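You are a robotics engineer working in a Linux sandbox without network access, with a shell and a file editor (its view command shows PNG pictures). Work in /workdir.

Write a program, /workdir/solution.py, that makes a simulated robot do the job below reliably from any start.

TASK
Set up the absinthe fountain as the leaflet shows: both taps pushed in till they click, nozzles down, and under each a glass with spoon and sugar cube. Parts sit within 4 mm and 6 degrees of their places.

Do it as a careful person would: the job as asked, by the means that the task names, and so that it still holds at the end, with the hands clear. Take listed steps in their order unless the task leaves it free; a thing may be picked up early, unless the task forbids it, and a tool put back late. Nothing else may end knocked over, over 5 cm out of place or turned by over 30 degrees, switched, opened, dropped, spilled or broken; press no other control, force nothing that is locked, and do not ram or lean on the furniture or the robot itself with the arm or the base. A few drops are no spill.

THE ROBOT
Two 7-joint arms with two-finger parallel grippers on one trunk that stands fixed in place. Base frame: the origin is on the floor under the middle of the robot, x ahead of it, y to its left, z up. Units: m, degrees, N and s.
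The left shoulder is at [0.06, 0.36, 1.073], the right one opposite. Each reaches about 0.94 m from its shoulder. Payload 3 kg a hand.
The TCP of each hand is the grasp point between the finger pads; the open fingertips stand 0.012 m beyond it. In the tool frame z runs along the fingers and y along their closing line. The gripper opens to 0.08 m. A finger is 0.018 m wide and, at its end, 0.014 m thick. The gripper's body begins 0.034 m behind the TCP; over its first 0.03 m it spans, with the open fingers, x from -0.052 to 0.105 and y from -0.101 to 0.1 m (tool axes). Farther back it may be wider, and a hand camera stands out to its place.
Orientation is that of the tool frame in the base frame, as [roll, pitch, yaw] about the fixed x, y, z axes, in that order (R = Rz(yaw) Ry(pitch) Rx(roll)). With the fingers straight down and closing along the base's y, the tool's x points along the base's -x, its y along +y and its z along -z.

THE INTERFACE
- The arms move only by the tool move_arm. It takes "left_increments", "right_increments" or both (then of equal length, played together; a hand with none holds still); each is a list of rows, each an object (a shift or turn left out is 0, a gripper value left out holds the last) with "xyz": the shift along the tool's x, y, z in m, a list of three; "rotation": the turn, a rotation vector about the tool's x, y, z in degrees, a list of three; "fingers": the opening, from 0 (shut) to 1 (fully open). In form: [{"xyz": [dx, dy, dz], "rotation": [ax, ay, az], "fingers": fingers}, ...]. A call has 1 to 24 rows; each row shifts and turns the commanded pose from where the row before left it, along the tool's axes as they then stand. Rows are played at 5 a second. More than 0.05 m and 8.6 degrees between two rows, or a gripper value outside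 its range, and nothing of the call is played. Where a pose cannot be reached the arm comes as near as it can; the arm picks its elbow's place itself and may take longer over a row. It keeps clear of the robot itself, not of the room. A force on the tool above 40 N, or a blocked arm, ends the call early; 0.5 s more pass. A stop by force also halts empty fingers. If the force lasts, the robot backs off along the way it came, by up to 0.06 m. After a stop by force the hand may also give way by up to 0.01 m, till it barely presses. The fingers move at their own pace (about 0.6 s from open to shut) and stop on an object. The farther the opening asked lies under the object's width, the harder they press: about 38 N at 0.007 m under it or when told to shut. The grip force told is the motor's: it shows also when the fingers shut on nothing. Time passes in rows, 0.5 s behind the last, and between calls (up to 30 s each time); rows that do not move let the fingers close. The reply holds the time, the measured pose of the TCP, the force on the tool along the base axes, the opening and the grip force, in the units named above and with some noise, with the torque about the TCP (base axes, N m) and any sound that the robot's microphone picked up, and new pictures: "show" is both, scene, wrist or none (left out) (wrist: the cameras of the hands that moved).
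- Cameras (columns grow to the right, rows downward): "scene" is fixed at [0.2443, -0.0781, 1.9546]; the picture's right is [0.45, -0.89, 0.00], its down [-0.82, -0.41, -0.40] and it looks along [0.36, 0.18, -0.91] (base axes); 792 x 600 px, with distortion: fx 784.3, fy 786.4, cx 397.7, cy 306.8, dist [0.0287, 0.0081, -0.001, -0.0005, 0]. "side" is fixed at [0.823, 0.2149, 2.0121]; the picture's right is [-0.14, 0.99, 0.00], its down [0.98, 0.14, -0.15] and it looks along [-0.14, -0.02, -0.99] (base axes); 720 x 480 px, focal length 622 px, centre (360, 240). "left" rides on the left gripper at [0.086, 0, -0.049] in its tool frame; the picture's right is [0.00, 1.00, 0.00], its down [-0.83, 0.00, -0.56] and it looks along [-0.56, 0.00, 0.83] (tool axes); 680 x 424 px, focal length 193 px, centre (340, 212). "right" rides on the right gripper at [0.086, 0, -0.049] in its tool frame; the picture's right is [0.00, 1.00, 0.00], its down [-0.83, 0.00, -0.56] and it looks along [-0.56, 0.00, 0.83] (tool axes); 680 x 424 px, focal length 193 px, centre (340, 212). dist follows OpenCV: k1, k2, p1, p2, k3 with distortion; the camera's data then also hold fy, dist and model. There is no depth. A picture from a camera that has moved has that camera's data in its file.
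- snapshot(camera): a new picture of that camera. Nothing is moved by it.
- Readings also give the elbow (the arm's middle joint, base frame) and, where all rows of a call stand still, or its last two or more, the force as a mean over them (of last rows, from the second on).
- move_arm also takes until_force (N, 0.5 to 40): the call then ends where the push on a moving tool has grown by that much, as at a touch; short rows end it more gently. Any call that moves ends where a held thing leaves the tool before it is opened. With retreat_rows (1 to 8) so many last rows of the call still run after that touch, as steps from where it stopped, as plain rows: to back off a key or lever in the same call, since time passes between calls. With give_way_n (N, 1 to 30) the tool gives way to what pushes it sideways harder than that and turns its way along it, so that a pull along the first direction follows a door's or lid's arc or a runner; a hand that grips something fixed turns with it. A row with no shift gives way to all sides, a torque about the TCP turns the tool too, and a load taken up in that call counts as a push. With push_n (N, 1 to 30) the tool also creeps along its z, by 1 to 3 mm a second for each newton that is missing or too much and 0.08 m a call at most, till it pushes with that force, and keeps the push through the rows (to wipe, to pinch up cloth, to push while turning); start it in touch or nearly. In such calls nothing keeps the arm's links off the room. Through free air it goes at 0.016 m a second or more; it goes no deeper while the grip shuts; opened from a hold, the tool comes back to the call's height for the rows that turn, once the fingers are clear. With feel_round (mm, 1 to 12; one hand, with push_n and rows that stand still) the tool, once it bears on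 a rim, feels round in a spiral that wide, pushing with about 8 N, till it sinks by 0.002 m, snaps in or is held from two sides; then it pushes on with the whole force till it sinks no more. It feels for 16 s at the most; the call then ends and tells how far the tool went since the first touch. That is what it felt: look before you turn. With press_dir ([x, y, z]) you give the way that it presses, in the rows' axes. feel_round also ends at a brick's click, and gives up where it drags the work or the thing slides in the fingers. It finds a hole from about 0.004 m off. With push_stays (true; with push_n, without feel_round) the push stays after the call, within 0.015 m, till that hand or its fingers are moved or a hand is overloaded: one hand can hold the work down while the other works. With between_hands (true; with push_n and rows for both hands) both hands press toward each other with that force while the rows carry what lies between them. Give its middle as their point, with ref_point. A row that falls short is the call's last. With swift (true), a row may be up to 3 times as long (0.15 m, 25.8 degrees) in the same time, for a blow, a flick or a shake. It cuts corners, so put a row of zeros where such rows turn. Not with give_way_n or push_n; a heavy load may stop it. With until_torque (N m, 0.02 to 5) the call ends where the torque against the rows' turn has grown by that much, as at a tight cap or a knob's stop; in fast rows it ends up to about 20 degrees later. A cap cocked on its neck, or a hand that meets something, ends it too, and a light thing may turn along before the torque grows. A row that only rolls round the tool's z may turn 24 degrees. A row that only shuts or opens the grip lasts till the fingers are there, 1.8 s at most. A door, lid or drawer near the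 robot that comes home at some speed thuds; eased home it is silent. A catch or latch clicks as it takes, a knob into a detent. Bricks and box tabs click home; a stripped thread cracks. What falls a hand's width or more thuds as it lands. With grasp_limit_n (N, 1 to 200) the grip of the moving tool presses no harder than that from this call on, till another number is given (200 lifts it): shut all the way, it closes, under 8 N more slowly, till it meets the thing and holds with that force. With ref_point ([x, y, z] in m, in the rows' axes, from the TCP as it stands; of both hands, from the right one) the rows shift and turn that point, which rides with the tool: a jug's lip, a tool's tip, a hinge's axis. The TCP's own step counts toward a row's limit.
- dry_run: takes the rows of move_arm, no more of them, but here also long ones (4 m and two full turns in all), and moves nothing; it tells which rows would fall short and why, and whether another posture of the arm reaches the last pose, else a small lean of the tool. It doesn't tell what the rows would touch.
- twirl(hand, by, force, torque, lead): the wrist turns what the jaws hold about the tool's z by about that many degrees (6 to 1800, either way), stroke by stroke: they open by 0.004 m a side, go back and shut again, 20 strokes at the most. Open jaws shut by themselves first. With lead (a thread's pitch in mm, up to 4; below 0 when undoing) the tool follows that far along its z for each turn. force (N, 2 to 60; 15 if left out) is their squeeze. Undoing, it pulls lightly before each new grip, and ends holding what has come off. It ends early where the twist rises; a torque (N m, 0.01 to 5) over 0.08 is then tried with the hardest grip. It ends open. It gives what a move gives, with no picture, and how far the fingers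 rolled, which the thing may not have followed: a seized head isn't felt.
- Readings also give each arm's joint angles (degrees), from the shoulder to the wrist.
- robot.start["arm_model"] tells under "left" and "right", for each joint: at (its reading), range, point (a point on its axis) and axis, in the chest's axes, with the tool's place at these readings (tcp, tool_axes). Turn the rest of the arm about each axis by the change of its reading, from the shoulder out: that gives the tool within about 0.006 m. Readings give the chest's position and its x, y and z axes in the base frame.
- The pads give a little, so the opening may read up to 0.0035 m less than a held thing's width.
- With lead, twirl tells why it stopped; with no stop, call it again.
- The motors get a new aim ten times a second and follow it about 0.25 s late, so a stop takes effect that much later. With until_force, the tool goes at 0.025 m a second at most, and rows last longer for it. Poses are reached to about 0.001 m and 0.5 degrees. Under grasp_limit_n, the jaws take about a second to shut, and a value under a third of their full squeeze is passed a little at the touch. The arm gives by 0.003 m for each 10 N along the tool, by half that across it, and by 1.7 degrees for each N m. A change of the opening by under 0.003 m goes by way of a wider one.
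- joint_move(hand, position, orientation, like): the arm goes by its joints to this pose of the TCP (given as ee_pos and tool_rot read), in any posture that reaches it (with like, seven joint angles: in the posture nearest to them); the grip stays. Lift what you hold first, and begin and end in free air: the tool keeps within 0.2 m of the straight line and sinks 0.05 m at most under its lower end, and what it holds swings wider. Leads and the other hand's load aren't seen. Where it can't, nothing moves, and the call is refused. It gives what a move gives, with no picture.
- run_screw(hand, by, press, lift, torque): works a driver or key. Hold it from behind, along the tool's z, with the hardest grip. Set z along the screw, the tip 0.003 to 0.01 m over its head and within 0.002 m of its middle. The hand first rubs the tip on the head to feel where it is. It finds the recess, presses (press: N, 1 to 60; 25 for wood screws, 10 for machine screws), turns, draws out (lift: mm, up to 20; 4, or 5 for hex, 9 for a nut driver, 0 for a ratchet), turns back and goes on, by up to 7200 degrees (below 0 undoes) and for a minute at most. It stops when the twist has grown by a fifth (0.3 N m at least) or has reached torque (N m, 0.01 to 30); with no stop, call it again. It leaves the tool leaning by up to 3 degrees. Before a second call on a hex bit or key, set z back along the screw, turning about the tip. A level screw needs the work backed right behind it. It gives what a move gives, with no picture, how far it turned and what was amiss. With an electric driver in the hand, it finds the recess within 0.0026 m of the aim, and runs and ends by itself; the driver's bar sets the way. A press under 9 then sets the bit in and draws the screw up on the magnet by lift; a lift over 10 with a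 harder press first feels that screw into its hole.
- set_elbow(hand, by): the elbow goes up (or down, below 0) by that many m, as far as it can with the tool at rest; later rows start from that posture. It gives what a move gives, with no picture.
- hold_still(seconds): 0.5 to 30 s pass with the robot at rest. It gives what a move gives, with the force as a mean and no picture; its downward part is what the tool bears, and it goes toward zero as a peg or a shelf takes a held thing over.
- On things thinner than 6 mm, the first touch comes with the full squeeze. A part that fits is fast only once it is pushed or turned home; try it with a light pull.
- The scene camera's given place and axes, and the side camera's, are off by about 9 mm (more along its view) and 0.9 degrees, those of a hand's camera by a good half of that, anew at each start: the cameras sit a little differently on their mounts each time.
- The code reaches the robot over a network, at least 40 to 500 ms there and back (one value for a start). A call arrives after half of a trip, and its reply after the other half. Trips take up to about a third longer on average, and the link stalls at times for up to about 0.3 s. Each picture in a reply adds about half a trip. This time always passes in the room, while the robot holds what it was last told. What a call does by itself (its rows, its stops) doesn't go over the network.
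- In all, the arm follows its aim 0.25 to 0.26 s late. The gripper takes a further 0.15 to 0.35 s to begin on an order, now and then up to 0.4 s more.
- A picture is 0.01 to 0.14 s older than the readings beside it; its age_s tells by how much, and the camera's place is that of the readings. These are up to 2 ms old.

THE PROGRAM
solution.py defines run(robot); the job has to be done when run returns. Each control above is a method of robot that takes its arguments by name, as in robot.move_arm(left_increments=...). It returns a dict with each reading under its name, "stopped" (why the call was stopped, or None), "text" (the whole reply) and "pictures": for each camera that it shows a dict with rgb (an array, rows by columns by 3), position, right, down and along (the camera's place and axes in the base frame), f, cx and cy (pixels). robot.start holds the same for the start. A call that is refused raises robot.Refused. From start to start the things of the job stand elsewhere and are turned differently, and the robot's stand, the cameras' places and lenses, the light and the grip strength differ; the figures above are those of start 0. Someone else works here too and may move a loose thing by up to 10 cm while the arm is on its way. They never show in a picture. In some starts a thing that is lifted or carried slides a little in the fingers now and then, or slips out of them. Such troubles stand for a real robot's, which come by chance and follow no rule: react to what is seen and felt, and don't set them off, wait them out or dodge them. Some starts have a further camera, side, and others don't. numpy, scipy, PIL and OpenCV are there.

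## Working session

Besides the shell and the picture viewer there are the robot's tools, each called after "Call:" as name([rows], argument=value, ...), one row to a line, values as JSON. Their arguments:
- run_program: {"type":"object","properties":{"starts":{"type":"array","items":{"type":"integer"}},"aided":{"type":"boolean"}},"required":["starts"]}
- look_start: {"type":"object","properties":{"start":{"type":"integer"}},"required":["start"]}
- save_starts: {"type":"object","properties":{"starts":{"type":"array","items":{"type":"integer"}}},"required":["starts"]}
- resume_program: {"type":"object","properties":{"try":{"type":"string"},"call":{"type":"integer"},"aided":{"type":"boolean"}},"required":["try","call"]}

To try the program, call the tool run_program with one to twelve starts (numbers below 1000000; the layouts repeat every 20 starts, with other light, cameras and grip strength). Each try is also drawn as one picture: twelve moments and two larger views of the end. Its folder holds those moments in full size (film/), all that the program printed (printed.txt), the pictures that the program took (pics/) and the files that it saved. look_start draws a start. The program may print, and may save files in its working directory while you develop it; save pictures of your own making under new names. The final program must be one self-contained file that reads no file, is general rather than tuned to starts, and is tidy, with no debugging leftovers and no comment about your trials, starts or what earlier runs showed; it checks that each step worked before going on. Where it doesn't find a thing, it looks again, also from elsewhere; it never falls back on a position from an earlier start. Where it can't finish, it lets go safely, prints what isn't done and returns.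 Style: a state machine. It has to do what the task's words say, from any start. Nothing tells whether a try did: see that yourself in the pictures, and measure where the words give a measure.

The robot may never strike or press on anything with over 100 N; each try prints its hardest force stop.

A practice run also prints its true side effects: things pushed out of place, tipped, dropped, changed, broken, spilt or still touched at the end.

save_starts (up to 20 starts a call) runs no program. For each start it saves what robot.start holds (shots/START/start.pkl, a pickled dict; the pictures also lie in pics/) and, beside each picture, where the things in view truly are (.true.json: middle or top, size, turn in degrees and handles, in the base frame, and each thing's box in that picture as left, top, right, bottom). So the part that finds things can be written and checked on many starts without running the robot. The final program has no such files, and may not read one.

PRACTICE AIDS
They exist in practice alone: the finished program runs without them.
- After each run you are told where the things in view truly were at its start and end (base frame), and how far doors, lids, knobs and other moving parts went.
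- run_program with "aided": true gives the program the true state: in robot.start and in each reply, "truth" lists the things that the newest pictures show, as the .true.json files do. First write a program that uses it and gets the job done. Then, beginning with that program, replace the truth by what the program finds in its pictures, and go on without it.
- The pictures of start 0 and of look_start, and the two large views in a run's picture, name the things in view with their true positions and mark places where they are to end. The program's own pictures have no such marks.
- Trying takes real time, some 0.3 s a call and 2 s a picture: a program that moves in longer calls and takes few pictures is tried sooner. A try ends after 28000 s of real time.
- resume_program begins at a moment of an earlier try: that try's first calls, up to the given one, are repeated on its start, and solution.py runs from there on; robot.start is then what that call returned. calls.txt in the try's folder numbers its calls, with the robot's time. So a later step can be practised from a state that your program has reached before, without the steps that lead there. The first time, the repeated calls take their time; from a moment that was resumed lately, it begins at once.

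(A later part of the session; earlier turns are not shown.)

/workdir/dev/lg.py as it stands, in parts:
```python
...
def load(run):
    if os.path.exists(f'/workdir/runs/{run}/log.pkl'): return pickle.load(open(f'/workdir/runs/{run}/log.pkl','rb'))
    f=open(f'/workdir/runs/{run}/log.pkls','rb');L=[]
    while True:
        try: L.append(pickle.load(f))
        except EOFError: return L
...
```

```bash
cd /workdir; cat src/*.py dev/spy.py > solution.py; python -c "import ast;ast.parse(open('solution.py').read())"; nproc; free -g; df -h . | tail -1; ls
```

```text
2
               total        used        free      shared  buff/cache   available
Mem:               3           0           3           0           0           3
Swap:              0           0           0
/dev/vda        252G  6.5G   75G   8% /
dev
geo.py
pics
runs
shots
solution.py
src
start0
truthlib.py
```

Call:
run_program(starts=[80,81,82,83,84,85,86,87])

```text
start 80: the program ran to its end; ended at 1457 s after 711 calls; force stops 0; side effects: none; picture: runs/030_start80/film.png
truly, at the start (base frame, m): fountain base middle [0.762, 0.231, 0.76], turned -95.0 degrees; fountain stem middle [0.896, 0.593, 0.812], turned 95.0 degrees; fountain globe middle [0.755, 0.482, 0.807], turned -126.0 degrees; ice basket middle [0.625, 0.391, 0.778], turned -50.0 degrees; fountain lid middle [0.735, 0.641, 0.761], turned -140.0 degrees; absinthe glass middle [0.84, -0.005, 0.789], turned 127.0 degrees; absinthe spoon middle [0.592, -0.004, 0.758], turned -166.0 degrees; sugar cube middle [0.786, -0.123, 0.748], turned -98.0 degrees; absinthe glass middle [0.891, -0.174, 0.789], turned 45.0 degrees; absinthe spoon middle [0.608, -0.068, 0.758], turned -166.0 degrees; sugar cube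 middle [0.569, -0.207, 0.748], turned -106.0 degrees; fountain tap middle [0.626, 0.228, 0.776], turned -93.0 degrees; fountain tap middle [0.62, 0.128, 0.776], turned -93.0 degrees; sugar dish middle [0.642, -0.165, 0.744], turned 9.0 degrees; spoon rest middle [0.611, -0.033, 0.748], turned -76.0 degrees; tap block middle [0.623, 0.178, 0.753], turned -93.0 degrees
truly, at the end (base frame, m): fountain base middle [0.762, 0.231, 0.76], turned -95.0 degrees; fountain stem middle [0.762, 0.231, 0.828], turned 85.0 degrees; fountain globe middle [0.762, 0.23, 0.948], turned -94.0 degrees; ice basket middle [0.762, 0.23, 0.989], turned -55.0 degrees; fountain lid middle [0.762, 0.23, 1.041], turned -126.0 degrees; absinthe glass middle [0.772, 0.326, 0.805], turned 108.0 degrees; absinthe spoon middle [0.741, 0.33, 0.856], turned 176.0 degrees; sugar cube middle [0.755, 0.134, 0.865], turned -94.0 degrees; absinthe glass middle [0.755, 0.135, 0.805], turned 71.0 degrees; absinthe spoon middle [0.728, 0.136, 0.856], turned 175.0 degrees; sugar cube middle [0.77, 0.329, 0.865], turned -95.0 degrees; fountain tap middle [0.767, 0.31, 0.939], turned 176.0 degrees; fountain tap middle [0.757, 0.151, 0.939], turned -4.0 degrees; tap block middle [0.623, 0.178, 0.753], turned -94.0 degrees; sugar dish middle [0.642, -0.165, 0.744], turned 9.0 degrees
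Setback in CARRY: the stem is not in the fingers.
Setback in CARRY: the lid is not in the fingers.
The right glass does not sit true.
The left cube does not sit true.
The fountain is set up.

start 81: the program ran to its end; ended at 350 s after 194 calls; force stops 0; side effects: none; picture: runs/030_start81/film.png
truly, at the start (base frame, m): fountain base middle [0.764, 0.102, 0.76], turned -76.0 degrees; fountain stem middle [0.779, 0.366, 0.812], turned 116.0 degrees; fountain globe middle [0.57, 0.301, 0.807], turned -30.0 degrees; ice basket middle [0.592, 0.437, 0.778], turned 151.0 degrees; fountain lid middle [0.761, 0.483, 0.761], turned -25.0 degrees; absinthe glass middle [0.883, -0.352, 0.789], turned -177.0 degrees; absinthe spoon middle [0.607, -0.104, 0.758], turned -177.0 degrees; sugar cube middle [0.897, -0.089, 0.748], turned 3.0 degrees; absinthe glass middle [0.779, -0.241, 0.789], turned -112.0 degrees; absinthe spoon middle [0.611, -0.17, 0.758], turned -177.0 degrees; sugar cube middle [0.781, -0.171, 0.748], turned -55.0 degrees; fountain tap middle [0.577, 0.145, 0.776], turned -75.0 degrees; fountain tap middle [0.603, 0.048, 0.776], turned -75.0 degrees; back bar lamp switch rocker middle [0.57, 0.585, 1.193], turned to 7.0 degrees (shut -7.0, open 7.0); spoon rest middle [0.62, -0.136, 0.748], turned -87.0 degrees; tap block middle [0.59, 0.096, 0.753], turned -75.0 degrees
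truly, at the end (base frame, m): fountain base middle [0.765, 0.102, 0.76], turned -90.0 degrees; fountain stem middle [0.764, 0.102, 0.828], turned 90.0 degrees; fountain globe middle [0.765, 0.102, 0.948], turned -90.0 degrees; ice basket middle [0.765, 0.101, 0.989], turned 151.0 degrees; fountain lid middle [0.757, 0.535, 0.761], turned -23.0 degrees; absinthe glass middle [0.883, -0.352, 0.789], turned -177.0 degrees; absinthe spoon middle [0.607, -0.104, 0.758], turned -177.0 degrees; sugar cube middle [0.897, -0.089, 0.748], turned 3.0 degrees; absinthe glass middle [0.779, -0.241, 0.789], turned -112.0 degrees; absinthe spoon middle [0.611, -0.17, 0.758], turned -177.0 degrees; sugar cube middle [0.781, -0.171, 0.748], turned -55.0 degrees; fountain tap middle [0.577, 0.145, 0.776], turned -75.0 degrees; fountain tap middle [0.603, 0.048, 0.776], turned -75.0 degrees; back bar lamp switch rocker middle [0.57, 0.585, 1.193], turned to 7.0 degrees (shut -7.0, open 7.0); sugar dish middle [0.66, -0.285, 0.744], turned 0.0 degrees; tap block middle [0.59, 0.096, 0.753], turned -75.0 degrees
truly, parts that move: back bar lamp switch rocker turns from -7 (shut) to 7 (open) degrees: 7 at the start, 7 to 7 on the way, 7 at the end
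The lid is no longer where it was.
No way found to set the lid.
Not done: lid, left glass, right glass, left spoon, right spoon, left cube, right cube, left tap, right tap.

start 82: the program ran to its end; ended at 974 s after 584 calls; force stops 0; side effects: none; picture: runs/030_start82/film.png
truly, at the start (base frame, m): fountain base middle [0.782, 0.225, 0.76], turned -90.0 degrees; fountain stem middle [0.577, 0.485, 0.812], turned 43.0 degrees; fountain globe middle [0.704, 0.452, 0.807], turned -168.0 degrees; ice basket middle [0.664, 0.587, 0.778], turned -65.0 degrees; fountain lid middle [0.809, 0.57, 0.761], turned -132.0 degrees; absinthe glass middle [0.791, -0.011, 0.789], turned 100.0 degrees; absinthe spoon middle [0.575, 0.066, 0.758], turned 177.0 degrees; sugar cube middle [0.679, 0.21, 0.748], turned -95.0 degrees; absinthe glass middle [0.791, -0.102, 0.789], turned 120.0 degrees; absinthe spoon middle [0.572, 0.0, 0.758], turned 177.0 degrees; sugar cube middle [0.689, -0.06, 0.748], turned -175.0 degrees; fountain tap middle [0.597, 0.302, 0.776], turned -89.0 degrees; fountain tap middle [0.598, 0.202, 0.776], turned -89.0 degrees; spoon rest middle [0.584, 0.033, 0.748], turned -93.0 degrees; sugar dish middle [0.66, -0.135, 0.744], turned 0.0 degrees; tap block middle [0.598, 0.252, 0.753], turned -89.0 degrees
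truly, at the end (base frame, m): fountain base middle [0.768, 0.211, 0.76], turned -96.0 degrees; fountain stem middle [0.769, 0.211, 0.828], turned 85.0 degrees; fountain globe middle [0.769, 0.211, 0.948], turned -95.0 degrees; ice basket middle [0.768, 0.211, 0.989], turned -72.0 degrees; fountain lid middle [0.768, 0.211, 1.041], turned -138.0 degrees; absinthe glass middle [0.759, 0.115, 0.805], turned 109.0 degrees; absinthe spoon middle [0.731, 0.117, 0.856], turned 174.0 degrees; sugar cube middle [0.758, 0.114, 0.865], turned -97.0 degrees; absinthe glass middle [0.778, 0.306, 0.805], turned 100.0 degrees; absinthe spoon middle [0.749, 0.309, 0.856], turned 174.0 degrees; sugar cube middle [0.778, 0.305, 0.865], turned 174.0 degrees; fountain tap middle [0.775, 0.29, 0.939], turned 175.0 degrees; fountain tap middle [0.762, 0.132, 0.939], turned -5.0 degrees; tap block middle [0.598, 0.252, 0.753], turned -89.0 degrees
The globe is no longer where it was.
The fountain is set up.

start 83: the program ran to its end; ended at 1034 s after 609 calls; force stops 0; side effects: none; picture: runs/030_start83/film.png
truly, at the start (base frame, m): fountain base middle [0.732, 0.22, 0.76], turned -86.0 degrees; fountain stem middle [0.672, 0.431, 0.812], turned -71.0 degrees; fountain globe middle [0.793, 0.467, 0.807], turned 28.0 degrees; ice basket middle [0.707, 0.665, 0.778], turned 7.0 degrees; fountain lid middle [0.924, 0.548, 0.761], turned 1.0 degrees; absinthe glass middle [0.609, -0.222, 0.789], turned 67.0 degrees; absinthe spoon middle [0.603, 0.014, 0.758], turned 175.0 degrees; sugar cube middle [0.848, 0.246, 0.748], turned 98.0 degrees; absinthe glass middle [0.774, -0.048, 0.789], turned -2.0 degrees; absinthe spoon middle [0.597, -0.052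, 0.758], turned 175.0 degrees; sugar cube middle [0.555, -0.111, 0.748], turned 172.0 degrees; fountain tap middle [0.586, 0.212, 0.776], turned -82.0 degrees; fountain tap middle [0.6, 0.113, 0.776], turned -82.0 degrees; tap block middle [0.594, 0.163, 0.753], turned -82.0 degrees; spoon rest middle [0.611, -0.02, 0.748], turned -95.0 degrees; sugar dish middle [0.66, -0.135, 0.744], turned 0.0 degrees
truly, at the end (base frame, m): fountain base middle [0.732, 0.22, 0.76], turned -86.0 degrees; fountain stem middle [0.731, 0.22, 0.828], turned -86.0 degrees; fountain globe middle [0.731, 0.219, 0.948], turned 95.0 degrees; ice basket middle [0.732, 0.219, 0.989], turned 4.0 degrees; fountain lid middle [0.732, 0.219, 1.041], turned 6.0 degrees; absinthe glass middle [0.724, 0.314, 0.805], turned 71.0 degrees; absinthe spoon middle [0.698, 0.313, 0.856], turned -176.0 degrees; sugar cube middle [0.739, 0.123, 0.865], turned 94.0 degrees; absinthe glass middle [0.739, 0.124, 0.805], turned 2.0 degrees; absinthe spoon middle [0.712, 0.121, 0.856], turned -176.0 degrees; sugar cube middle [0.726, 0.317, 0.865], turned 94.0 degrees; fountain tap middle [0.725, 0.298, 0.939], turned -175.0 degrees; fountain tap middle [0.738, 0.14, 0.939], turned 5.0 degrees; tap block middle [0.594, 0.163, 0.753], turned -82.0 degrees; back bar lamp switch rocker middle [0.57, 0.735, 1.193], turned to 7.0 degrees (shut -7.0, open 7.0)
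truly, parts that move: back bar lamp switch rocker turns from -7 (shut) to 7 (open) degrees: 7 at the start, 7 to 7 on the way, 7 at the end
The basket is no longer where it was.
The cube is not seen where it was put.
The fountain is set up.

start 84: the program ran to its end; ended at 992 s after 642 calls; force stops 0; side effects: none; picture: runs/030_start84/film.png
truly, at the start (base frame, m): fountain base middle [0.75, 0.165, 0.76], turned -91.0 degrees; fountain stem middle [0.57, 0.392, 0.812], turned -131.0 degrees; fountain globe middle [0.695, 0.438, 0.807], turned 50.0 degrees; ice basket middle [0.619, 0.583, 0.778], turned 26.0 degrees; fountain lid middle [0.795, 0.572, 0.761], turned -140.0 degrees; absinthe glass middle [0.727, -0.273, 0.789], turned 125.0 degrees; absinthe spoon middle [0.742, -0.034, 0.758], turned -170.0 degrees; sugar cube middle [0.593, -0.032, 0.748], turned 154.0 degrees; absinthe glass middle [0.881, -0.157, 0.789], turned -81.0 degrees; absinthe spoon middle [0.754, -0.099, 0.758], turned -170.0 degrees; sugar cube middle [0.849, 0.087, 0.748], turned -151.0 degrees; fountain tap middle [0.594, 0.215, 0.776], turned -89.0 degrees; fountain tap middle [0.596, 0.115, 0.776], turned -89.0 degrees; sugar dish middle [0.66, -0.185, 0.744], turned 0.0 degrees; tap block middle [0.595, 0.165, 0.753], turned -89.0 degrees; spoon rest middle [0.759, -0.065, 0.748], turned -80.0 degrees
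truly, at the end (base frame, m): fountain base middle [0.75, 0.165, 0.76], turned -91.0 degrees; fountain stem middle [0.75, 0.165, 0.828], turned -91.0 degrees; fountain globe middle [0.75, 0.165, 0.948], turned 89.0 degrees; ice basket middle [0.75, 0.165, 0.989], turned 25.0 degrees; fountain lid middle [0.751, 0.165, 1.041], turned -141.0 degrees; absinthe glass middle [0.748, 0.07, 0.805], turned 124.0 degrees; absinthe spoon middle [0.725, 0.262, 0.856], turned 178.0 degrees; sugar cube middle [0.746, 0.068, 0.865], turned 88.0 degrees; absinthe glass middle [0.752, 0.262, 0.805], turned -83.0 degrees; absinthe spoon middle [0.719, 0.069, 0.856], turned 178.0 degrees; sugar cube middle [0.753, 0.261, 0.865], turned 178.0 degrees; fountain tap middle [0.751, 0.245, 0.939], turned 179.0 degrees; fountain tap middle [0.749, 0.086, 0.939], turned -1.0 degrees; back bar lamp switch rocker middle [0.57, 0.685, 1.193], turned to 7.0 degrees (shut -7.0, open 7.0); tap block middle [0.595, 0.165, 0.753], turned -89.0 degrees; sugar dish middle [0.66, -0.185, 0.744], turned 0.0 degrees
truly, parts that move: back bar lamp switch rocker turns from -7 (shut) to 7 (open) degrees: 7 at the start, 7 to 7 on the way, 7 at the end
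The left glass does not sit true.
The fountain is set up.

start 85: the program ran to its end; ended at 1009 s after 584 calls; force stops 0; side effects: none; picture: runs/030_start85/film.png
truly, at the start (base frame, m): fountain base middle [0.746, 0.105, 0.76], turned -90.0 degrees; fountain stem middle [0.535, 0.281, 0.812], turned -100.0 degrees; fountain globe middle [0.788, 0.397, 0.807], turned -28.0 degrees; ice basket middle [0.617, 0.447, 0.778], turned -160.0 degrees; fountain lid middle [0.776, 0.518, 0.761], turned 105.0 degrees; absinthe glass middle [0.841, -0.11, 0.789], turned 3.0 degrees; absinthe spoon middle [0.716, -0.091, 0.758], turned -178.0 degrees; sugar cube middle [0.793, -0.215, 0.748], turned 4.0 degrees; absinthe glass middle [0.898, -0.202, 0.789], turned -129.0 degrees; absinthe spoon middle [0.718, -0.157, 0.758], turned -178.0 degrees; sugar cube middle [0.847, -0.051, 0.748], turned 56.0 degrees; fountain tap middle [0.572, 0.114, 0.776], turned -73.0 degrees; fountain tap middle [0.601, 0.018, 0.776], turned -73.0 degrees; sugar dish middle [0.66, -0.235, 0.744], turned 0.0 degrees; spoon rest middle [0.728, -0.124, 0.748], turned -88.0 degrees; tap block middle [0.587, 0.066, 0.753], turned -73.0 degrees
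truly, at the end (base frame, m): fountain base middle [0.746, 0.105, 0.76], turned -90.0 degrees; fountain stem middle [0.746, 0.105, 0.828], turned -90.0 degrees; fountain globe middle [0.746, 0.105, 0.948], turned -89.0 degrees; ice basket middle [0.746, 0.105, 0.989], turned -158.0 degrees; fountain lid middle [0.746, 0.104, 1.041], turned 106.0 degrees; absinthe glass middle [0.747, 0.009, 0.805], turned 3.0 degrees; absinthe spoon middle [0.717, 0.009, 0.856], turned 180.0 degrees; sugar cube middle [0.746, 0.008, 0.865], turned 1.0 degrees; absinthe glass middle [0.748, 0.2, 0.805], turned -130.0 degrees; absinthe spoon middle [0.718, 0.202, 0.856], turned -180.0 degrees; sugar cube middle [0.746, 0.201, 0.865], turned 0.0 degrees; fountain tap middle [0.745, 0.184, 0.939], turned -179.0 degrees; fountain tap middle [0.748, 0.026, 0.939], turned 1.0 degrees; back bar lamp switch rocker middle [0.57, 0.635, 1.193], turned to 7.0 degrees (shut -7.0, open 7.0); sugar dish middle [0.66, -0.235, 0.744], turned 0.0 degrees
truly, parts that move: back bar lamp switch rocker turns from -7 (shut) to 7 (open) degrees: 7 at the start, 7 to 7 on the way, 7 at the end
The fountain is set up.

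start 86: the program ran to its end; ended at 1108 s after 667 calls; force stops 0; side effects: none; picture: runs/030_start86/film.png
truly, at the start (base frame, m): fountain base middle [0.816, 0.085, 0.76], turned 84.0 degrees; fountain stem middle [0.587, 0.43, 0.812], turned 14.0 degrees; fountain globe middle [0.763, 0.372, 0.807], turned -78.0 degrees; ice basket middle [0.59, 0.243, 0.778], turned 14.0 degrees; fountain lid middle [0.816, 0.528, 0.761], turned 23.0 degrees; absinthe glass middle [0.876, -0.339, 0.789], turned -25.0 degrees; absinthe spoon middle [0.644, -0.06, 0.758], turned -173.0 degrees; sugar cube middle [0.878, -0.114, 0.748], turned -12.0 degrees; absinthe glass middle [0.793, -0.206, 0.789], turned -8.0 degrees; absinthe spoon middle [0.652, -0.126, 0.758], turned -173.0 degrees; sugar cube middle [0.67, 0.074, 0.748], turned 78.0 degrees; fountain tap middle [0.578, 0.137, 0.776], turned -82.0 degrees; fountain tap middle [0.592, 0.038, 0.776], turned -82.0 degrees; sugar dish middle [0.66, -0.285, 0.744], turned 0.0 degrees; spoon rest middle [0.659, -0.091, 0.748], turned -83.0 degrees; back bar lamp switch rocker middle [0.57, 0.585, 1.193], turned to 7.0 degrees (shut -7.0, open 7.0)
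truly, at the end (base frame, m): fountain base middle [0.801, 0.131, 0.76], turned -96.0 degrees; fountain stem middle [0.801, 0.13, 0.828], turned 84.0 degrees; fountain globe middle [0.801, 0.13, 0.948], turned -95.0 degrees; ice basket middle [0.801, 0.13, 0.989], turned 25.0 degrees; fountain lid middle [0.801, 0.13, 1.041], turned -20.0 degrees; absinthe glass middle [0.812, 0.227, 0.805], turned -16.0 degrees; absinthe spoon middle [0.762, 0.036, 0.856], turned 174.0 degrees; sugar cube middle [0.793, 0.034, 0.865], turned -6.0 degrees; absinthe glass middle [0.79, 0.035, 0.805], turned -14.0 degrees; absinthe spoon middle [0.784, 0.229, 0.856], turned 174.0 degrees; sugar cube middle [0.811, 0.226, 0.865], turned 85.0 degrees; fountain tap middle [0.807, 0.209, 0.939], turned 175.0 degrees; fountain tap middle [0.794, 0.051, 0.939], turned -5.0 degrees; back bar lamp switch rocker middle [0.57, 0.585, 1.193], turned to 7.0 degrees (shut -7.0, open 7.0); sugar dish middle [0.66, -0.285, 0.744], turned 0.0 degrees; tap block middle [0.585, 0.087, 0.753], turned -82.0 degrees
truly, parts that move: back bar lamp switch rocker turns from -7 (shut) to 7 (open) degrees: 7 at the start, 7 to 7 on the way, 7 at the end
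The lid is no longer where it was.
The right cube does not sit true.
The fountain is set up.

start 87: the program ran to its end; ended at 1419 s after 802 calls; force stops 0; side effects: none; picture: runs/030_start87/film.png
truly, at the start (base frame, m): fountain base middle [0.794, 0.252, 0.76], turned -91.0 degrees; fountain stem middle [0.831, 0.639, 0.812], turned -39.0 degrees; fountain globe middle [0.769, 0.492, 0.807], turned 111.0 degrees; ice basket middle [0.62, 0.435, 0.778], turned 122.0 degrees; fountain lid middle [0.638, 0.61, 0.761], turned -64.0 degrees; absinthe glass middle [0.806, -0.114, 0.789], turned -50.0 degrees; absinthe spoon middle [0.589, 0.102, 0.758], turned 167.0 degrees; sugar cube middle [0.552, -0.071, 0.748], turned -86.0 degrees; absinthe glass middle [0.831, -0.011, 0.789], turned -90.0 degrees; absinthe spoon middle [0.574, 0.038, 0.758], turned 167.0 degrees; sugar cube middle [0.702, 0.012, 0.748], turned 13.0 degrees; fountain tap middle [0.602, 0.312, 0.776], turned -79.0 degrees; fountain tap middle [0.62, 0.213, 0.776], turned -79.0 degrees; sugar dish middle [0.66, -0.085, 0.744], turned 0.0 degrees; tap block middle [0.611, 0.263, 0.753], turned -79.0 degrees; spoon rest middle [0.593, 0.067, 0.748], turned -103.0 degrees
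truly, at the end (base frame, m): fountain base middle [0.78, 0.267, 0.76], turned -96.0 degrees; fountain stem middle [0.78, 0.267, 0.828], turned -96.0 degrees; fountain globe middle [0.78, 0.267, 0.948], turned 84.0 degrees; ice basket middle [0.779, 0.267, 0.989], turned 115.0 degrees; fountain lid middle [0.779, 0.267, 1.041], turned -69.0 degrees; absinthe glass middle [0.769, 0.171, 0.805], turned -39.0 degrees; absinthe spoon middle [0.742, 0.174, 0.856], turned 174.0 degrees; sugar cube middle [0.79, 0.364, 0.865], turned -96.0 degrees; absinthe glass middle [0.791, 0.362, 0.805], turned -113.0 degrees; absinthe spoon middle [0.762, 0.366, 0.856], turned 174.0 degrees; sugar cube middle [0.771, 0.171, 0.865], turned 84.0 degrees; fountain tap middle [0.788, 0.346, 0.939], turned 174.0 degrees; fountain tap middle [0.772, 0.188, 0.939], turned -6.0 degrees; tap block middle [0.611, 0.263, 0.753], turned -79.0 degrees
The globe does not sit true.
Setback in CARRY: the left hand did not get through (stopped in row 4 (left hand): the held thing left the tool; the commanded pose is now the measured one).
The globe does not sit true.
Setback in AIM: the stem is not seen where it was.
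Setback in GRIP: the basket is not in the fingers.
The basket is no longer where it was.
The right glass does not sit true.
The fountain is set up.
```

```bash
cd /workdir; ls runs/030_start81; tail -30 runs/030_start81/trace.txt | cut -c1-200; cat dev/lg.py; cat dev/plantest.py | head -50
```

```text
calls.txt
film
film.png
log.pkls
pics
printed.txt
room.pkl
solution.py
trace.txt
     held stem w22.0 
     held stem w22.0 
     held stem w22.0 
     measure base 2 m0.36 d [-0.6  0.4  0. ] -0.0 
     stop 95 row 24 (left hand): asked; t [] [ 0.6  0.3 -1.7]
     lower -0.1
     measure stem 2 m0.46 d [ 0.3 -0.1  0. ] 0.0 
3 globe@0.57,0.30>0.76,0.10:L0(-150>150)2.4 call 101 t173 cpu2
     measure globe 2 m0.29 d [-0.   0.1  0. ] 0.3 
     held globe w58.1 
     held globe w58.1 
     held globe w58.1 
     measure stem 2 m0.28 d [-0.2  0.1  0. ] 0.0 
     stop 129 row 23 (left hand): asked; t [] [-0.1 -0.3 -2.2]
     lower 0.1
     measure globe 2 m0.38 d [ 0.3 -0.4  0. ] -0.2 
4 basket@0.59,0.44>0.76,0.10:L12(-0>-0)2.3 call 135 t225 cpu2
     measure basket 2 m0.53 d [-1.1  0.2  0. ] 0.0 
     held basket w56.4 
     held basket w56.4 
     held basket w56.4 
     measure globe 2 m0.35 d [ 0.2 -0.5  0. ] 0.3 
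     stop 166 row 6 (left hand): asked; th [] [-0.3 -0.2 -0.3]
     lower 0.0
     measure basket 2 m0.53 d [-0.7 -0.5  0. ] 0.0 
5 lid@0.76,0.48>0.76,0.10:L12(45>45)2.5 call 172 t288 cpu1
     measure lid 2 m0.02 d [0. 0. 0.] 0.0 
   search 183
   finish 192
cpu 195.371670903 calls 194 wall 894.5471894741058 MB 407 t 349.9
exec(open('/workdir/dev/dv.py').read())
K={k.name:k for k in KIND.values()}
def load(run):
    if os.path.exists(f'/workdir/runs/{run}/log.pkl'): return pickle.load(open(f'/workdir/runs/{run}/log.pkl','rb'))
    f=open(f'/workdir/runs/{run}/log.pkls','rb');L=[]
    while True:
        try: L.append(pickle.load(f))
        except EOFError: return L
def view_of(e):
    rgb=cv2.imdecode(np.frombuffer(e['png'],np.uint8),1)
    return View(e['hand'],dict(rgb=rgb,f=e['f'],cx=e['centre'][0]+.5,cy=e['centre'][1]+.5),e['tool'],e['opening'],e['correction'],e['load'] and Part(K[e['load'][0]],e['load'][1]))
def parts_of(e): return [Part(K[n],f,p) for n,f,p in e['parts']]
def true_parts(e): return [from_truth(t) for t in e['truth'] if t['name'] in KIND and 'size' in t]
def nearest_true(e,kind,frame):
    T=[p for p in true_parts(e) if p.kind is kind]
    return min(T,key=lambda p:gap(p.frame,frame)[0]) if T else None
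def groups(run,states):
    L=load(run);out=[]
    for key,g in itertools.groupby(L,key=lambda e:(e['move'],e['state'])):
        if key[1] in states: out.append(list(g))
    return out
def error(kind,frame,true):
    a=wrap(yaw_of(frame)-yaw_of(true.frame),kind.period) if kind.period else 0
    return np.r_[(frame[:3,3]-true.position)*1e3,a]
RUNS=[f'022_start{s}' for s in (0,3,4,6,7,9)]
def room_in(run):
    import re
    s=open(f'/workdir/runs/{run}/trace.txt').read();s=s[s.index('Room('):];s=s[:s.index(']]))')+4]
    return eval(s.replace('array(','np.array(').replace('np.np.','np.'))
HOST={'stem':'base','globe':'stem','basket':'globe','lid':'basket','glass':'base','spoon':'glass','cube':'spoon','tap':'globe'}
def cases(kindname,runs=None):
    out=[]
    for run in runs or RUNS:
        for g in groups(run,('look','aim','check')):
            e=g[0]
            if e['state']=='aim':
                if not e['step'] or HOST.get(e['part'][0])!=kindname: continue
                fr=min([f for n,f,p in e['parts'] if n==kindname],key=lambda f:gap(f,e['load'][1])[0])
            elif e['part'][0]==kindname: fr=e['part'][1]
            else: continue
            t=nearest_true(e,K[kindname],fr)
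            if t is None or gap(t.frame,fr)[0]>.012: continue
            out.append((run[-2:]+e['state'][0]+str(e['move']),g,fr,t.frame))
    return out
def evaluate(C,kind,label='',show=1.8):
    E={};bad=[]
    for name,g,fr,t in C:
        others=[Part(kind if n==kind.name else K[n],f) for n,f,p in g[0]['parts'] if gap(f,fr)[0]>1e-6]
        s,tt={'look':(5,10),'aim':(3,3),'check':(4,6)}[g[0]['state']]
        f,m=fit(kind,fr,[view_of(e) for e in g],others,level_freedom(kind,s,tt))
        e=error(kind,f,Part(kind,t));E.setdefault(g[0]['state'],[]).append(np.r_[np.hypot(*e[:2]),abs(e[3]),m])
        if np.hypot(*e[:2])>show: bad.append('%s:%.1f'%(name,np.hypot(*e[:2])))
    print(label,kind.name,*['%s n%d rms%.2f max%.1f yaw%.1f m%.2f/%.2f |'%(s,len(v),np.sqrt(np.mean(np.array(v)[:,0]**2)),np.max(np.array(v)[:,0]),np.max(np.array(v)[:,1]),np.mean(np.array(v)[:,2]),np.min(np.array(v)[:,2])) for s,v in E.items()],*bad,flush=True)
import time
exec(open('/workdir/dev/dv.py').read())
def desc(p):
    t=p.grasp.tool(p.part);u=p.target@p.grasp.frame
    az=lambda t:np.degrees(np.arctan2(-t[1,0],-t[0,0]))
    n=p.goal.step.name.replace('left ','l').replace('right ','r')[:4] if p.goal.step else '~'+p.part.kind.name[:3]
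    at='' if p.goal.step and p.part.kind is not BASE else '@%.2f,%.2f'%tuple(p.target[:2,3])
    return f"{n}{at}:{p.hand[0].upper()}{180-tilt_of(t):.0f}({az(t):.0f}>{az(u):.0f}){p.cost:.1f}"+('SW' if p.grasp.swings else 'TW' if abs(yaw_of(p.grasp.change))>1 else '')+('MK' if p.makeshift else '')
PJ={'left':[19,-35,-13,150,-9,64,12],'right':[-19,-35,13,150,9,64,-12]}
def simulate(st,P):
    arms=arms_of(start_of(st));room=Room(**pickle.load(open(f'/workdir/dev/room{st}.pkl','rb'))) if os.path.exists(f'/workdir/dev/room{st}.pkl') else room_of(st)
    parked={h:arms[h].all_balls(np.array([PJ[h]],float),hand_balls(.08))[0] for h in HANDS}
    S=leaflet_steps();pl=Planner(arms,parked,room,P,S);out=[];t=time.time()
    out.append('[%.0f]'%(pl.spare_reach(pl.base.frame[None])[0]*1e3))
    if pl.base_stands_well(): S[0].part=pl.base;pl.base.placed=True
    while pl.due() and len(out)<25:
        p=pl.next_move()
        if not p:
            s=pl.due()[0];out.append(s.name.upper()+'!!');part=pl.loose(s.kind)[0];g=s.goal(pl.base.frame)
        else: out.append(desc(p));part=p.part;g=p.goal
        part.frame=g.frame
        if g.step: g.step.part=part;part.placed=True
    print(st,' '.join(out),'t%.0f'%(time.time()-t),flush=True)
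if __name__=='__main__':
  for st in map(int,sys.argv[1:]): simulate(st,truth_parts(st))
```

```bash
cd /workdir; export OMP_NUM_THREADS=1 OPENBLAS_NUM_THREADS=1; cat src/d_survey.py src/e_arm.py | sed -n 60,360p; cat > /tmp/a.py <<'E'
exec(open('/workdir/dev/lg.py').read())
L=load('030_start81')
print(pickle.load(open('/workdir/runs/030_start81/room.pkl','rb')))
for e in L[-5:]: print(e['state'],e['hand'],e['tool'][:3,3],[ (n,f[:3,3].round(3)) for n,f,p in e['parts'] if n=='lid'])
ims=[cv2.imdecode(np.frombuffer(e['png'],np.uint8),1)[...,::-1] for e in L[-4:]]
cv2.imwrite('/tmp/v.png',np.vstack([np.hstack(ims[:2]),np.hstack(ims[2:])]))
E
python /tmp/a.py
```

```text
    points, levels = cloud[(cloud[:, 2] > 0.5) & (cloud[:, 0] > 0.4)], np.arange(0.5, 1.1, MM)
    spread = np.array([len(np.unique(np.rint(points[np.abs(points[:, 2] - level) < 2 * MM, :2] / 0.04), axis=0))
                       for level in levels])
    lowest = np.argmax(spread > 0.4 * spread.max())
    level = levels[lowest + np.argmax(spread[lowest:lowest + 8])]
    for _ in range(2):
        level = np.median(points[np.abs(points[:, 2] - level) < 3 * MM, 2])
    return float(level)


def leaflet_pose(cloud, table):
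    """The middle of the largest steep plane of points; its z axis faces the robot."""
    points, random = cloud[cloud[:, 2] > table + 0.02], np.random.default_rng(0)
    trios = points[random.integers(len(points), size=(300, 3))]
    normals = unit(np.cross(trios[:, 1] - trios[:, 0], trios[:, 2] - trios[:, 0]))
    close = np.abs(normals @ points.T - np.einsum("ij,ij->i", normals, trios[:, 0])[:, None]) < 3 * MM
    points = points[close[np.argmax(close.sum(1) * (np.abs(normals[:, 0]) > 0.5))]]
    normal = np.linalg.svd(points - points.mean(0), full_matrices=False)[2][2]
    normal *= -np.sign(normal[0])
    across = unit(np.cross(normal, (0, 0, 1)))
    frame = pose(points.mean(0))
    frame[:3, :3] = np.transpose([np.cross(across, normal), across, normal])
    sideways = np.percentile(carry(inverse(frame), points)[:, 1], (1, 99)).mean()
    return frame @ pose(((table - frame[2, 3]) / frame[2, 0] + 0.15, sideways, 0))


class TopView:
    """The pictures laid onto a level plane: what lies at that height comes out alike in all of them."""

    def __init__(self, views, height, low, high, cell=1.5 * MM):
        self.views = views
        self.xs, self.ys = (np.arange(a, b, cell, dtype=np.float32) for a, b in zip(low, high))
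        self.maps, weights = [], []
        for view in views:
            frame = view.frame.astype(np.float32)
            sight = self.xs[:, None] - frame[0, 3], self.ys - frame[1, 3], np.float32(height) - frame[2, 3]
            right, down, depth = (sum(a * b for a, b in zip(sight, axis)) for axis in frame[:3, :3].T)
            scale = np.float32(view.focal) / np.maximum(depth, 1e-3)
            self.maps.append((right * scale + np.float32(view.centre[0]), down * scale + np.float32(view.centre[1])))
            weights.append(cv2.remap(view.open_sight, *self.maps[-1], cv2.INTER_LINEAR) * (depth > 0.01)
                           * max(-sight[2], 0) / sum(part ** 2 for part in sight) ** 1.25)
        self.weights = np.array(weights) / (sum(weights) + 2)

    def tint(self, name):
        return sum(weight * cv2.remap(view.tints[name], *maps, cv2.INTER_LINEAR)
                   for view, maps, weight in zip(self.views, self.maps, self.weights)) / 255

    def edges(self):
        """Complex numbers that hold how clear an edge is and twice the angle of its normal."""
        total = 0
        for view, maps, weight in zip(self.views, self.maps, self.weights):
            uu, uv, vv = (cv2.remap(product, *maps, cv2.INTER_LINEAR) for product in view.grain())
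            u, v = (np.gradient(grid, axis=0) + 1j * np.gradient(grid, axis=1) for grid in maps)
            size = uu * np.abs(u) ** 2 + 2 * uv * (u * v.conj()).real + vv * np.abs(v) ** 2
            strength = np.sqrt(uu + vv)
            total += (uu * u * u + 2 * uv * u * v + vv * v * v) * (weight * strength / (strength + 0.04) / (size + 1e-9))
        return total


def measure_room(views, cloud):
    def clearest(places, strength, low, high):
        return float(places[np.argmax(ndimage.uniform_filter1d(strength, 3) * (places > low) * (places < high))])

    table = table_height(cloud)
    leaflet = leaflet_pose(cloud, table)
    back = carry(leaflet, np.array([-0.15, 0, 0]))[0]
    top = TopView(views, table, (0.3, -0.8), (back, 1.0))
    edges = top.edges().real
    return Room(table, clearest(top.xs, edges.mean(1), 0.3, back - 0.25), back,
                clearest(top.ys, -edges.mean(0), -0.8, -0.1), clearest(top.ys, -edges.mean(0), 0.4, 1.0), leaflet)


# ---------------------------------------------------------------- the arms and what they must keep clear of

def balls(radius, xs, ys, zs):
    return [(x * MM, y * MM, z * MM, radius * MM) for x in xs for y in ys for z in zs]


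HAND_BALLS = np.array(
    balls(9, (-12, 12), np.linspace(-90, 90, 11), (-42,)) + balls(23, (0,), np.linspace(-81, 81, 9), (-57,))
    + balls(29, (0,), np.linspace(-76, 76, 7), (-82,)) + balls(16, (-40,), (-10, 10), (-59, -78))
    + balls(22, (97,), (0,), (-66,)) + balls(12, (68,), (0,), (-78,)) + balls(12, (45,), (0,), (-88,))
    + balls(50, (0,), (0,), (-135, -175)) + balls(32, (0,), (-65, 65), (-122,)) + balls(58, (0,), (0,), (-220,)))


def hand_balls(opening):
    """Balls (x, y, z, radius) that fill a hand, in its tool frame."""
    half = opening / MM / 2
    fingers = (balls(7, (-3, 3), (-half - 7, half + 7), (4, -4)) + balls(11, (0,), (-half - 15, half + 15), (-16, -27)))
    return np.vstack([HAND_BALLS, fingers])


@cache
def skin(kind):
    """Small balls over the surface of a part."""
    points = kind.samples[:, :3]
    _, chosen = np.unique(np.rint(points / 0.014), axis=0, return_index=True)
    return np.c_[points[chosen], np.full(len(chosen), 4 * MM)]


def posed(frames, local_balls):
    """The balls at each of an array of poses."""
    centres = local_balls[..., :3] @ np.swapaxes(frames[..., :3, :3], -1, -2) + frames[..., None, :3, 3]
    return np.concatenate([centres, np.broadcast_to(local_balls[..., 3:], centres.shape[:-1] + (1,))], -1)


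@dataclass
class Room:
    """The table's height and edges, the wall along its left edge, and the leaflet, whose foot counts as its back."""
    table: float
    front: float
    back: float
    right: float
    wall: float
    leaflet: np.ndarray

    def corners(self):
        return np.array([self.front - 0.02, self.right]), np.array([self.back + 0.1, self.wall])


class Obstacles:
    FAR = 0.03

    def __init__(self, room, parts, other_balls=()):
        self.room, self.parts, self.other_balls = room, list(parts), other_balls

    def without(self, *parts):
        return Obstacles(self.room, [part for part in self.parts if part not in parts], self.other_balls)

    def without_table(self):
        return Obstacles(replace(self.room, table=0), self.parts, self.other_balls)

    def including(self, *parts):
        return Obstacles(self.room, self.parts + list(parts), self.other_balls)

    def clearance(self, all_balls):
        """The least free space round each set of balls, up to FAR."""
        points, radii = all_balls[..., :3].reshape(-1, 3), all_balls[..., 3].ravel()
        room = self.room
        free = np.minimum(np.hypot(np.maximum(room.front - points[:, 0], 0), np.maximum(points[:, 2] - room.table, 0)),
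                          room.wall - 0.012 - points[:, 1])
        free = np.minimum(free, prism_distance(carry(inverse(room.leaflet), points), 0.16, 0.222, 0, -0.1, 0.008))
        squares = np.einsum("ij,ij->i", points, points)

        def distances(centre):
            return np.sqrt(np.abs(squares - points @ (2 * centre) + centre @ centre))

        for part in self.parts:
            near = np.flatnonzero(distances(carry(part.frame, part.kind.middle)) - radii < part.kind.reach + self.FAR)
            if len(near):
                free[near] = np.minimum(free[near], part.distance(points[near]))
        if len(self.other_balls):
            centres, sizes = self.other_balls[:, :3], self.other_balls[:, 3] + 0.01
            near = np.flatnonzero(((points > centres.min(0) - 0.18) & (points < centres.max(0) + 0.18)).all(1))
            free[near] = np.minimum(free[near], (cdist(points[near], centres) - sizes).min(1))
        return np.minimum((free - radii).reshape(all_balls.shape[:-1]).min(-1), self.FAR)


class Arm:
    """Kinematics of one arm, for many postures at once. Joint angles are in degrees."""

    ELBOW, STRAIGHTEST = 3, 36.0
    SEEDS = np.array([(-0.6 * swivel, 30, swivel, 100, 0, 50, roll)
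                      for swivel in (-50, 0, 50) for roll in (-160, -45, 70)], float)

    def __init__(self, model, chest):
        self.at = np.array(model["at"])
        self.low, self.high = np.array(model["range"], float).T
        self.low[self.ELBOW] = self.STRAIGHTEST
        self.points = carry(chest, np.array(model["point"]))
        self.axes = unit(np.array(model["axis"])) @ chest[:3, :3].T
        self.crosses = np.cross(np.eye(3), self.axes[:, None])
        self.tool = chest @ pose(model["tcp"])
        self.tool[:3, :3] = chest[:3, :3] @ Rotation.from_matrix(np.transpose(model["tool_axes"])).as_matrix()
        self.shoulder, elbow, wrist = self.points[[0, 3, 5]]
        self.span = np.linalg.norm(elbow - self.shoulder) + np.linalg.norm(wrist - elbow)
        self.wrist = carry(inverse(self.tool), wrist)

    def forward(self, joints):
        """Tool poses, and the points and axes of the joints."""
        turn, shift = np.tile(np.eye(3), (len(joints), 1, 1)), np.zeros((len(joints), 3))
        points, axes = [], []
        for point, axis, cross, angle in zip(self.points, self.axes, self.crosses, np.radians(joints - self.at).T):
            points.append(turn @ point + shift)
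            axes.append(turn @ axis)
            angle = angle[:, None, None]
            turn = turn @ (np.eye(3) + np.sin(angle) * cross + (1 - np.cos(angle)) * (cross @ cross))
            shift = points[-1] - turn @ point
        tools = np.tile(np.eye(4), (len(joints), 1, 1))
        tools[:, :3, :3], tools[:, :3, 3] = turn, shift
        return tools @ self.tool, np.stack(points, 1), np.stack(axes, 1)

    def spare_reach(self, tools):
        """How much farther the arm could stretch at these tool poses."""
        offset = tools[..., :3, 3] + self.wrist[2] * tools[..., :3, 2] - self.shoulder
        along = np.einsum("...i,...i", offset, tools[..., :3, 2])
        across = np.sqrt(np.einsum("...i,...i", offset, offset) - along ** 2)
        return self.span - np.hypot(along, across - np.hypot(*self.wrist[:2]))

    def step(self, joints, goals, damping):
        """One least-motion step toward the goals, and how far off they were."""
        tools, points, axes = self.forward(joints)
        turn = Rotation.from_matrix(goals[:, :3, :3] @ tools[:, :3, :3].transpose(0, 2, 1)).as_rotvec()
        error = np.c_[goals[:, :3, 3] - tools[:, :3, 3], 0.2 * turn]
        columns = np.concatenate([np.cross(axes, tools[:, None, :3, 3] - points), 0.2 * axes], 2)
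        normal = columns.transpose(0, 2, 1) @ columns + damping * np.eye(6)
        change = np.degrees(columns @ np.linalg.solve(normal, error[..., None]))[..., 0]
        change *= 25 / np.maximum(np.abs(change).max(1, keepdims=True), 25)
        return np.clip(joints + change, self.low, self.high), np.linalg.norm(error, axis=1)

    def postures(self, goals):
        """Several postures for each goal, and which of them reach it."""
        joints, goals = np.tile(self.SEEDS, (len(goals), 1)), np.repeat(goals, len(self.SEEDS), 0)
        for damping in [3e-3] * 10 + [3e-4] * 6 + [1e-5] * 5:
            joints, error = self.step(joints, goals, damping)
        reached = (error < 0.5 * MM) & (self.leeway(joints) > 2)
        return joints.reshape(-1, len(self.SEEDS), 7), reached.reshape(-1, len(self.SEEDS))

    def follow(self, joints, path):
        """The postures that the arm takes along a path of tool poses, and whether it gets through."""
        history, through = [], np.ones(len(joints), bool)
        for goal in path:
            before = joints
            for _ in range(3):
                joints, error = self.step(joints, np.broadcast_to(goal, (len(joints), 4, 4)), 1e-5)
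            through &= (error < MM) & (np.abs(joints - before).max(1) < 16) & (self.leeway(joints) > 1)
            history.append(joints)
        return np.stack(history, 1), through

    def leeway(self, joints):
        return np.minimum(joints - self.low, self.high - joints).min(-1)

    def link_balls(self, joints):
        """Balls that fill the arm from the elbow to the wrist."""
        _, points, axes = self.forward(joints.reshape(-1, 7))
        elbow, wrist = points[:, 3], points[:, 5]
        found = [(wrist, 0.062)] + [(elbow + share * (wrist - elbow), 0.075) for share in (0.25, 0.5)]
        for side in (-1, 1):
            found += [(elbow + side * 0.05 * axes[:, 3], 0.075), (wrist + side * 0.07 * axes[:, 5], 0.055),
                      (wrist + 0.25 * (elbow - wrist) + side * 0.07 * axes[:, 5], 0.055)]
        result = np.stack([np.c_[centres, np.full(len(centres), radius)] for centres, radius in found], 1)
        return result.reshape(joints.shape[:-1] + result.shape[1:])

    def all_balls(self, joints, local_balls):
        return np.concatenate([self.link_balls(joints), posed(self.forward(joints)[0], local_balls)], 1)

    def joint_path(self, start, goal, local_balls, obstacles):
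        """Postures that lead from one to another in straight, free joint moves; None if none is found."""
        def clearance(joints):
            return obstacles.clearance(self.all_balls(joints, local_balls))

        ends = np.array([start, goal])
        at_ends = clearance(ends)

        def free(first, second):
            line = np.linspace(first, second, int(np.abs(second - first).max() / 1.5) + 2)
            from_ends = np.abs(line[:, None] - ends).max(2)
            wanted = np.minimum((at_ends - 2 * MM + 0.8 * MM * from_ends).min(1), 0.022)
            return (clearance(line) >= wanted).all()

        if free(start, goal):
            return [goal]
        random = np.random.default_rng(0)
        trees = [[[start]], [[goal]]]
        for attempt in range(400):
            grown, other = trees[attempt % 2], trees[1 - attempt % 2]
            branch = grown[random.integers(len(grown))]
            draw_back = random.random() * np.array([0, -35, 0, 10, 0, 0, 0])
            node = np.clip(branch[-1] + draw_back + random.normal(0, 12, 7), self.low + 4, self.high - 4)
            if not free(branch[-1], node):
                continue
            grown.append(branch + [node])
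            nearest = min(other, key=lambda chain: np.abs(chain[-1] - node).sum())
            if free(node, nearest[-1]):
                chain = (grown[-1] + nearest[::-1])[::1 - 2 * (attempt % 2)]
                path, index = [], 0
                while index < len(chain) - 1:
                    index = next((k for k in range(len(chain) - 1, index + 1, -1) if free(chain[index], chain[k])),
                                 index + 1)
                    path.append(chain[index])
                return path
        return None


def dense(waypoints, stride=0.025, turn=7.0):
    """Poses along straight lines through the waypoints."""
    path = [waypoints[0]]
    for first, second in zip(waypoints, waypoints[1:]):
        distance, angle = gap(first, second)
        count = int(np.ceil(max(distance / stride, angle / turn) - 1e-6))
        if count:
            path.extend(between(first, second, count))


{'table': 0.7404572838601563, 'front': 0.5114972591400146, 'back': np.float64(0.9243355918061146), 'right': -0.4294974207878113, 'wall': 0.5785096287727356, 'leaflet': array([[ 0.5 , -0.03, -0.87,  1.  ],
       [ 0.01,  1.  , -0.02,  0.15],
       [ 0.87,  0.  ,  0.5 ,  0.87],
       [ 0.  ,  0.  ,  0.  ,  1.  ]])}
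look left [0.76 0.48 0.84] [('lid', array([0.76, 0.48, 0.74]))]
look left [0.8  0.48 0.84] [('lid', array([0.76, 0.48, 0.74]))]
search left [0.67 0.43 0.94] [('lid', array([0.76, 0.48, 0.74]))]
search left [0.75 0.47 0.93] [('lid', array([0.76, 0.48, 0.74]))]
search left [0.71 0.39 0.94] [('lid', array([0.76, 0.48, 0.74]))]
```

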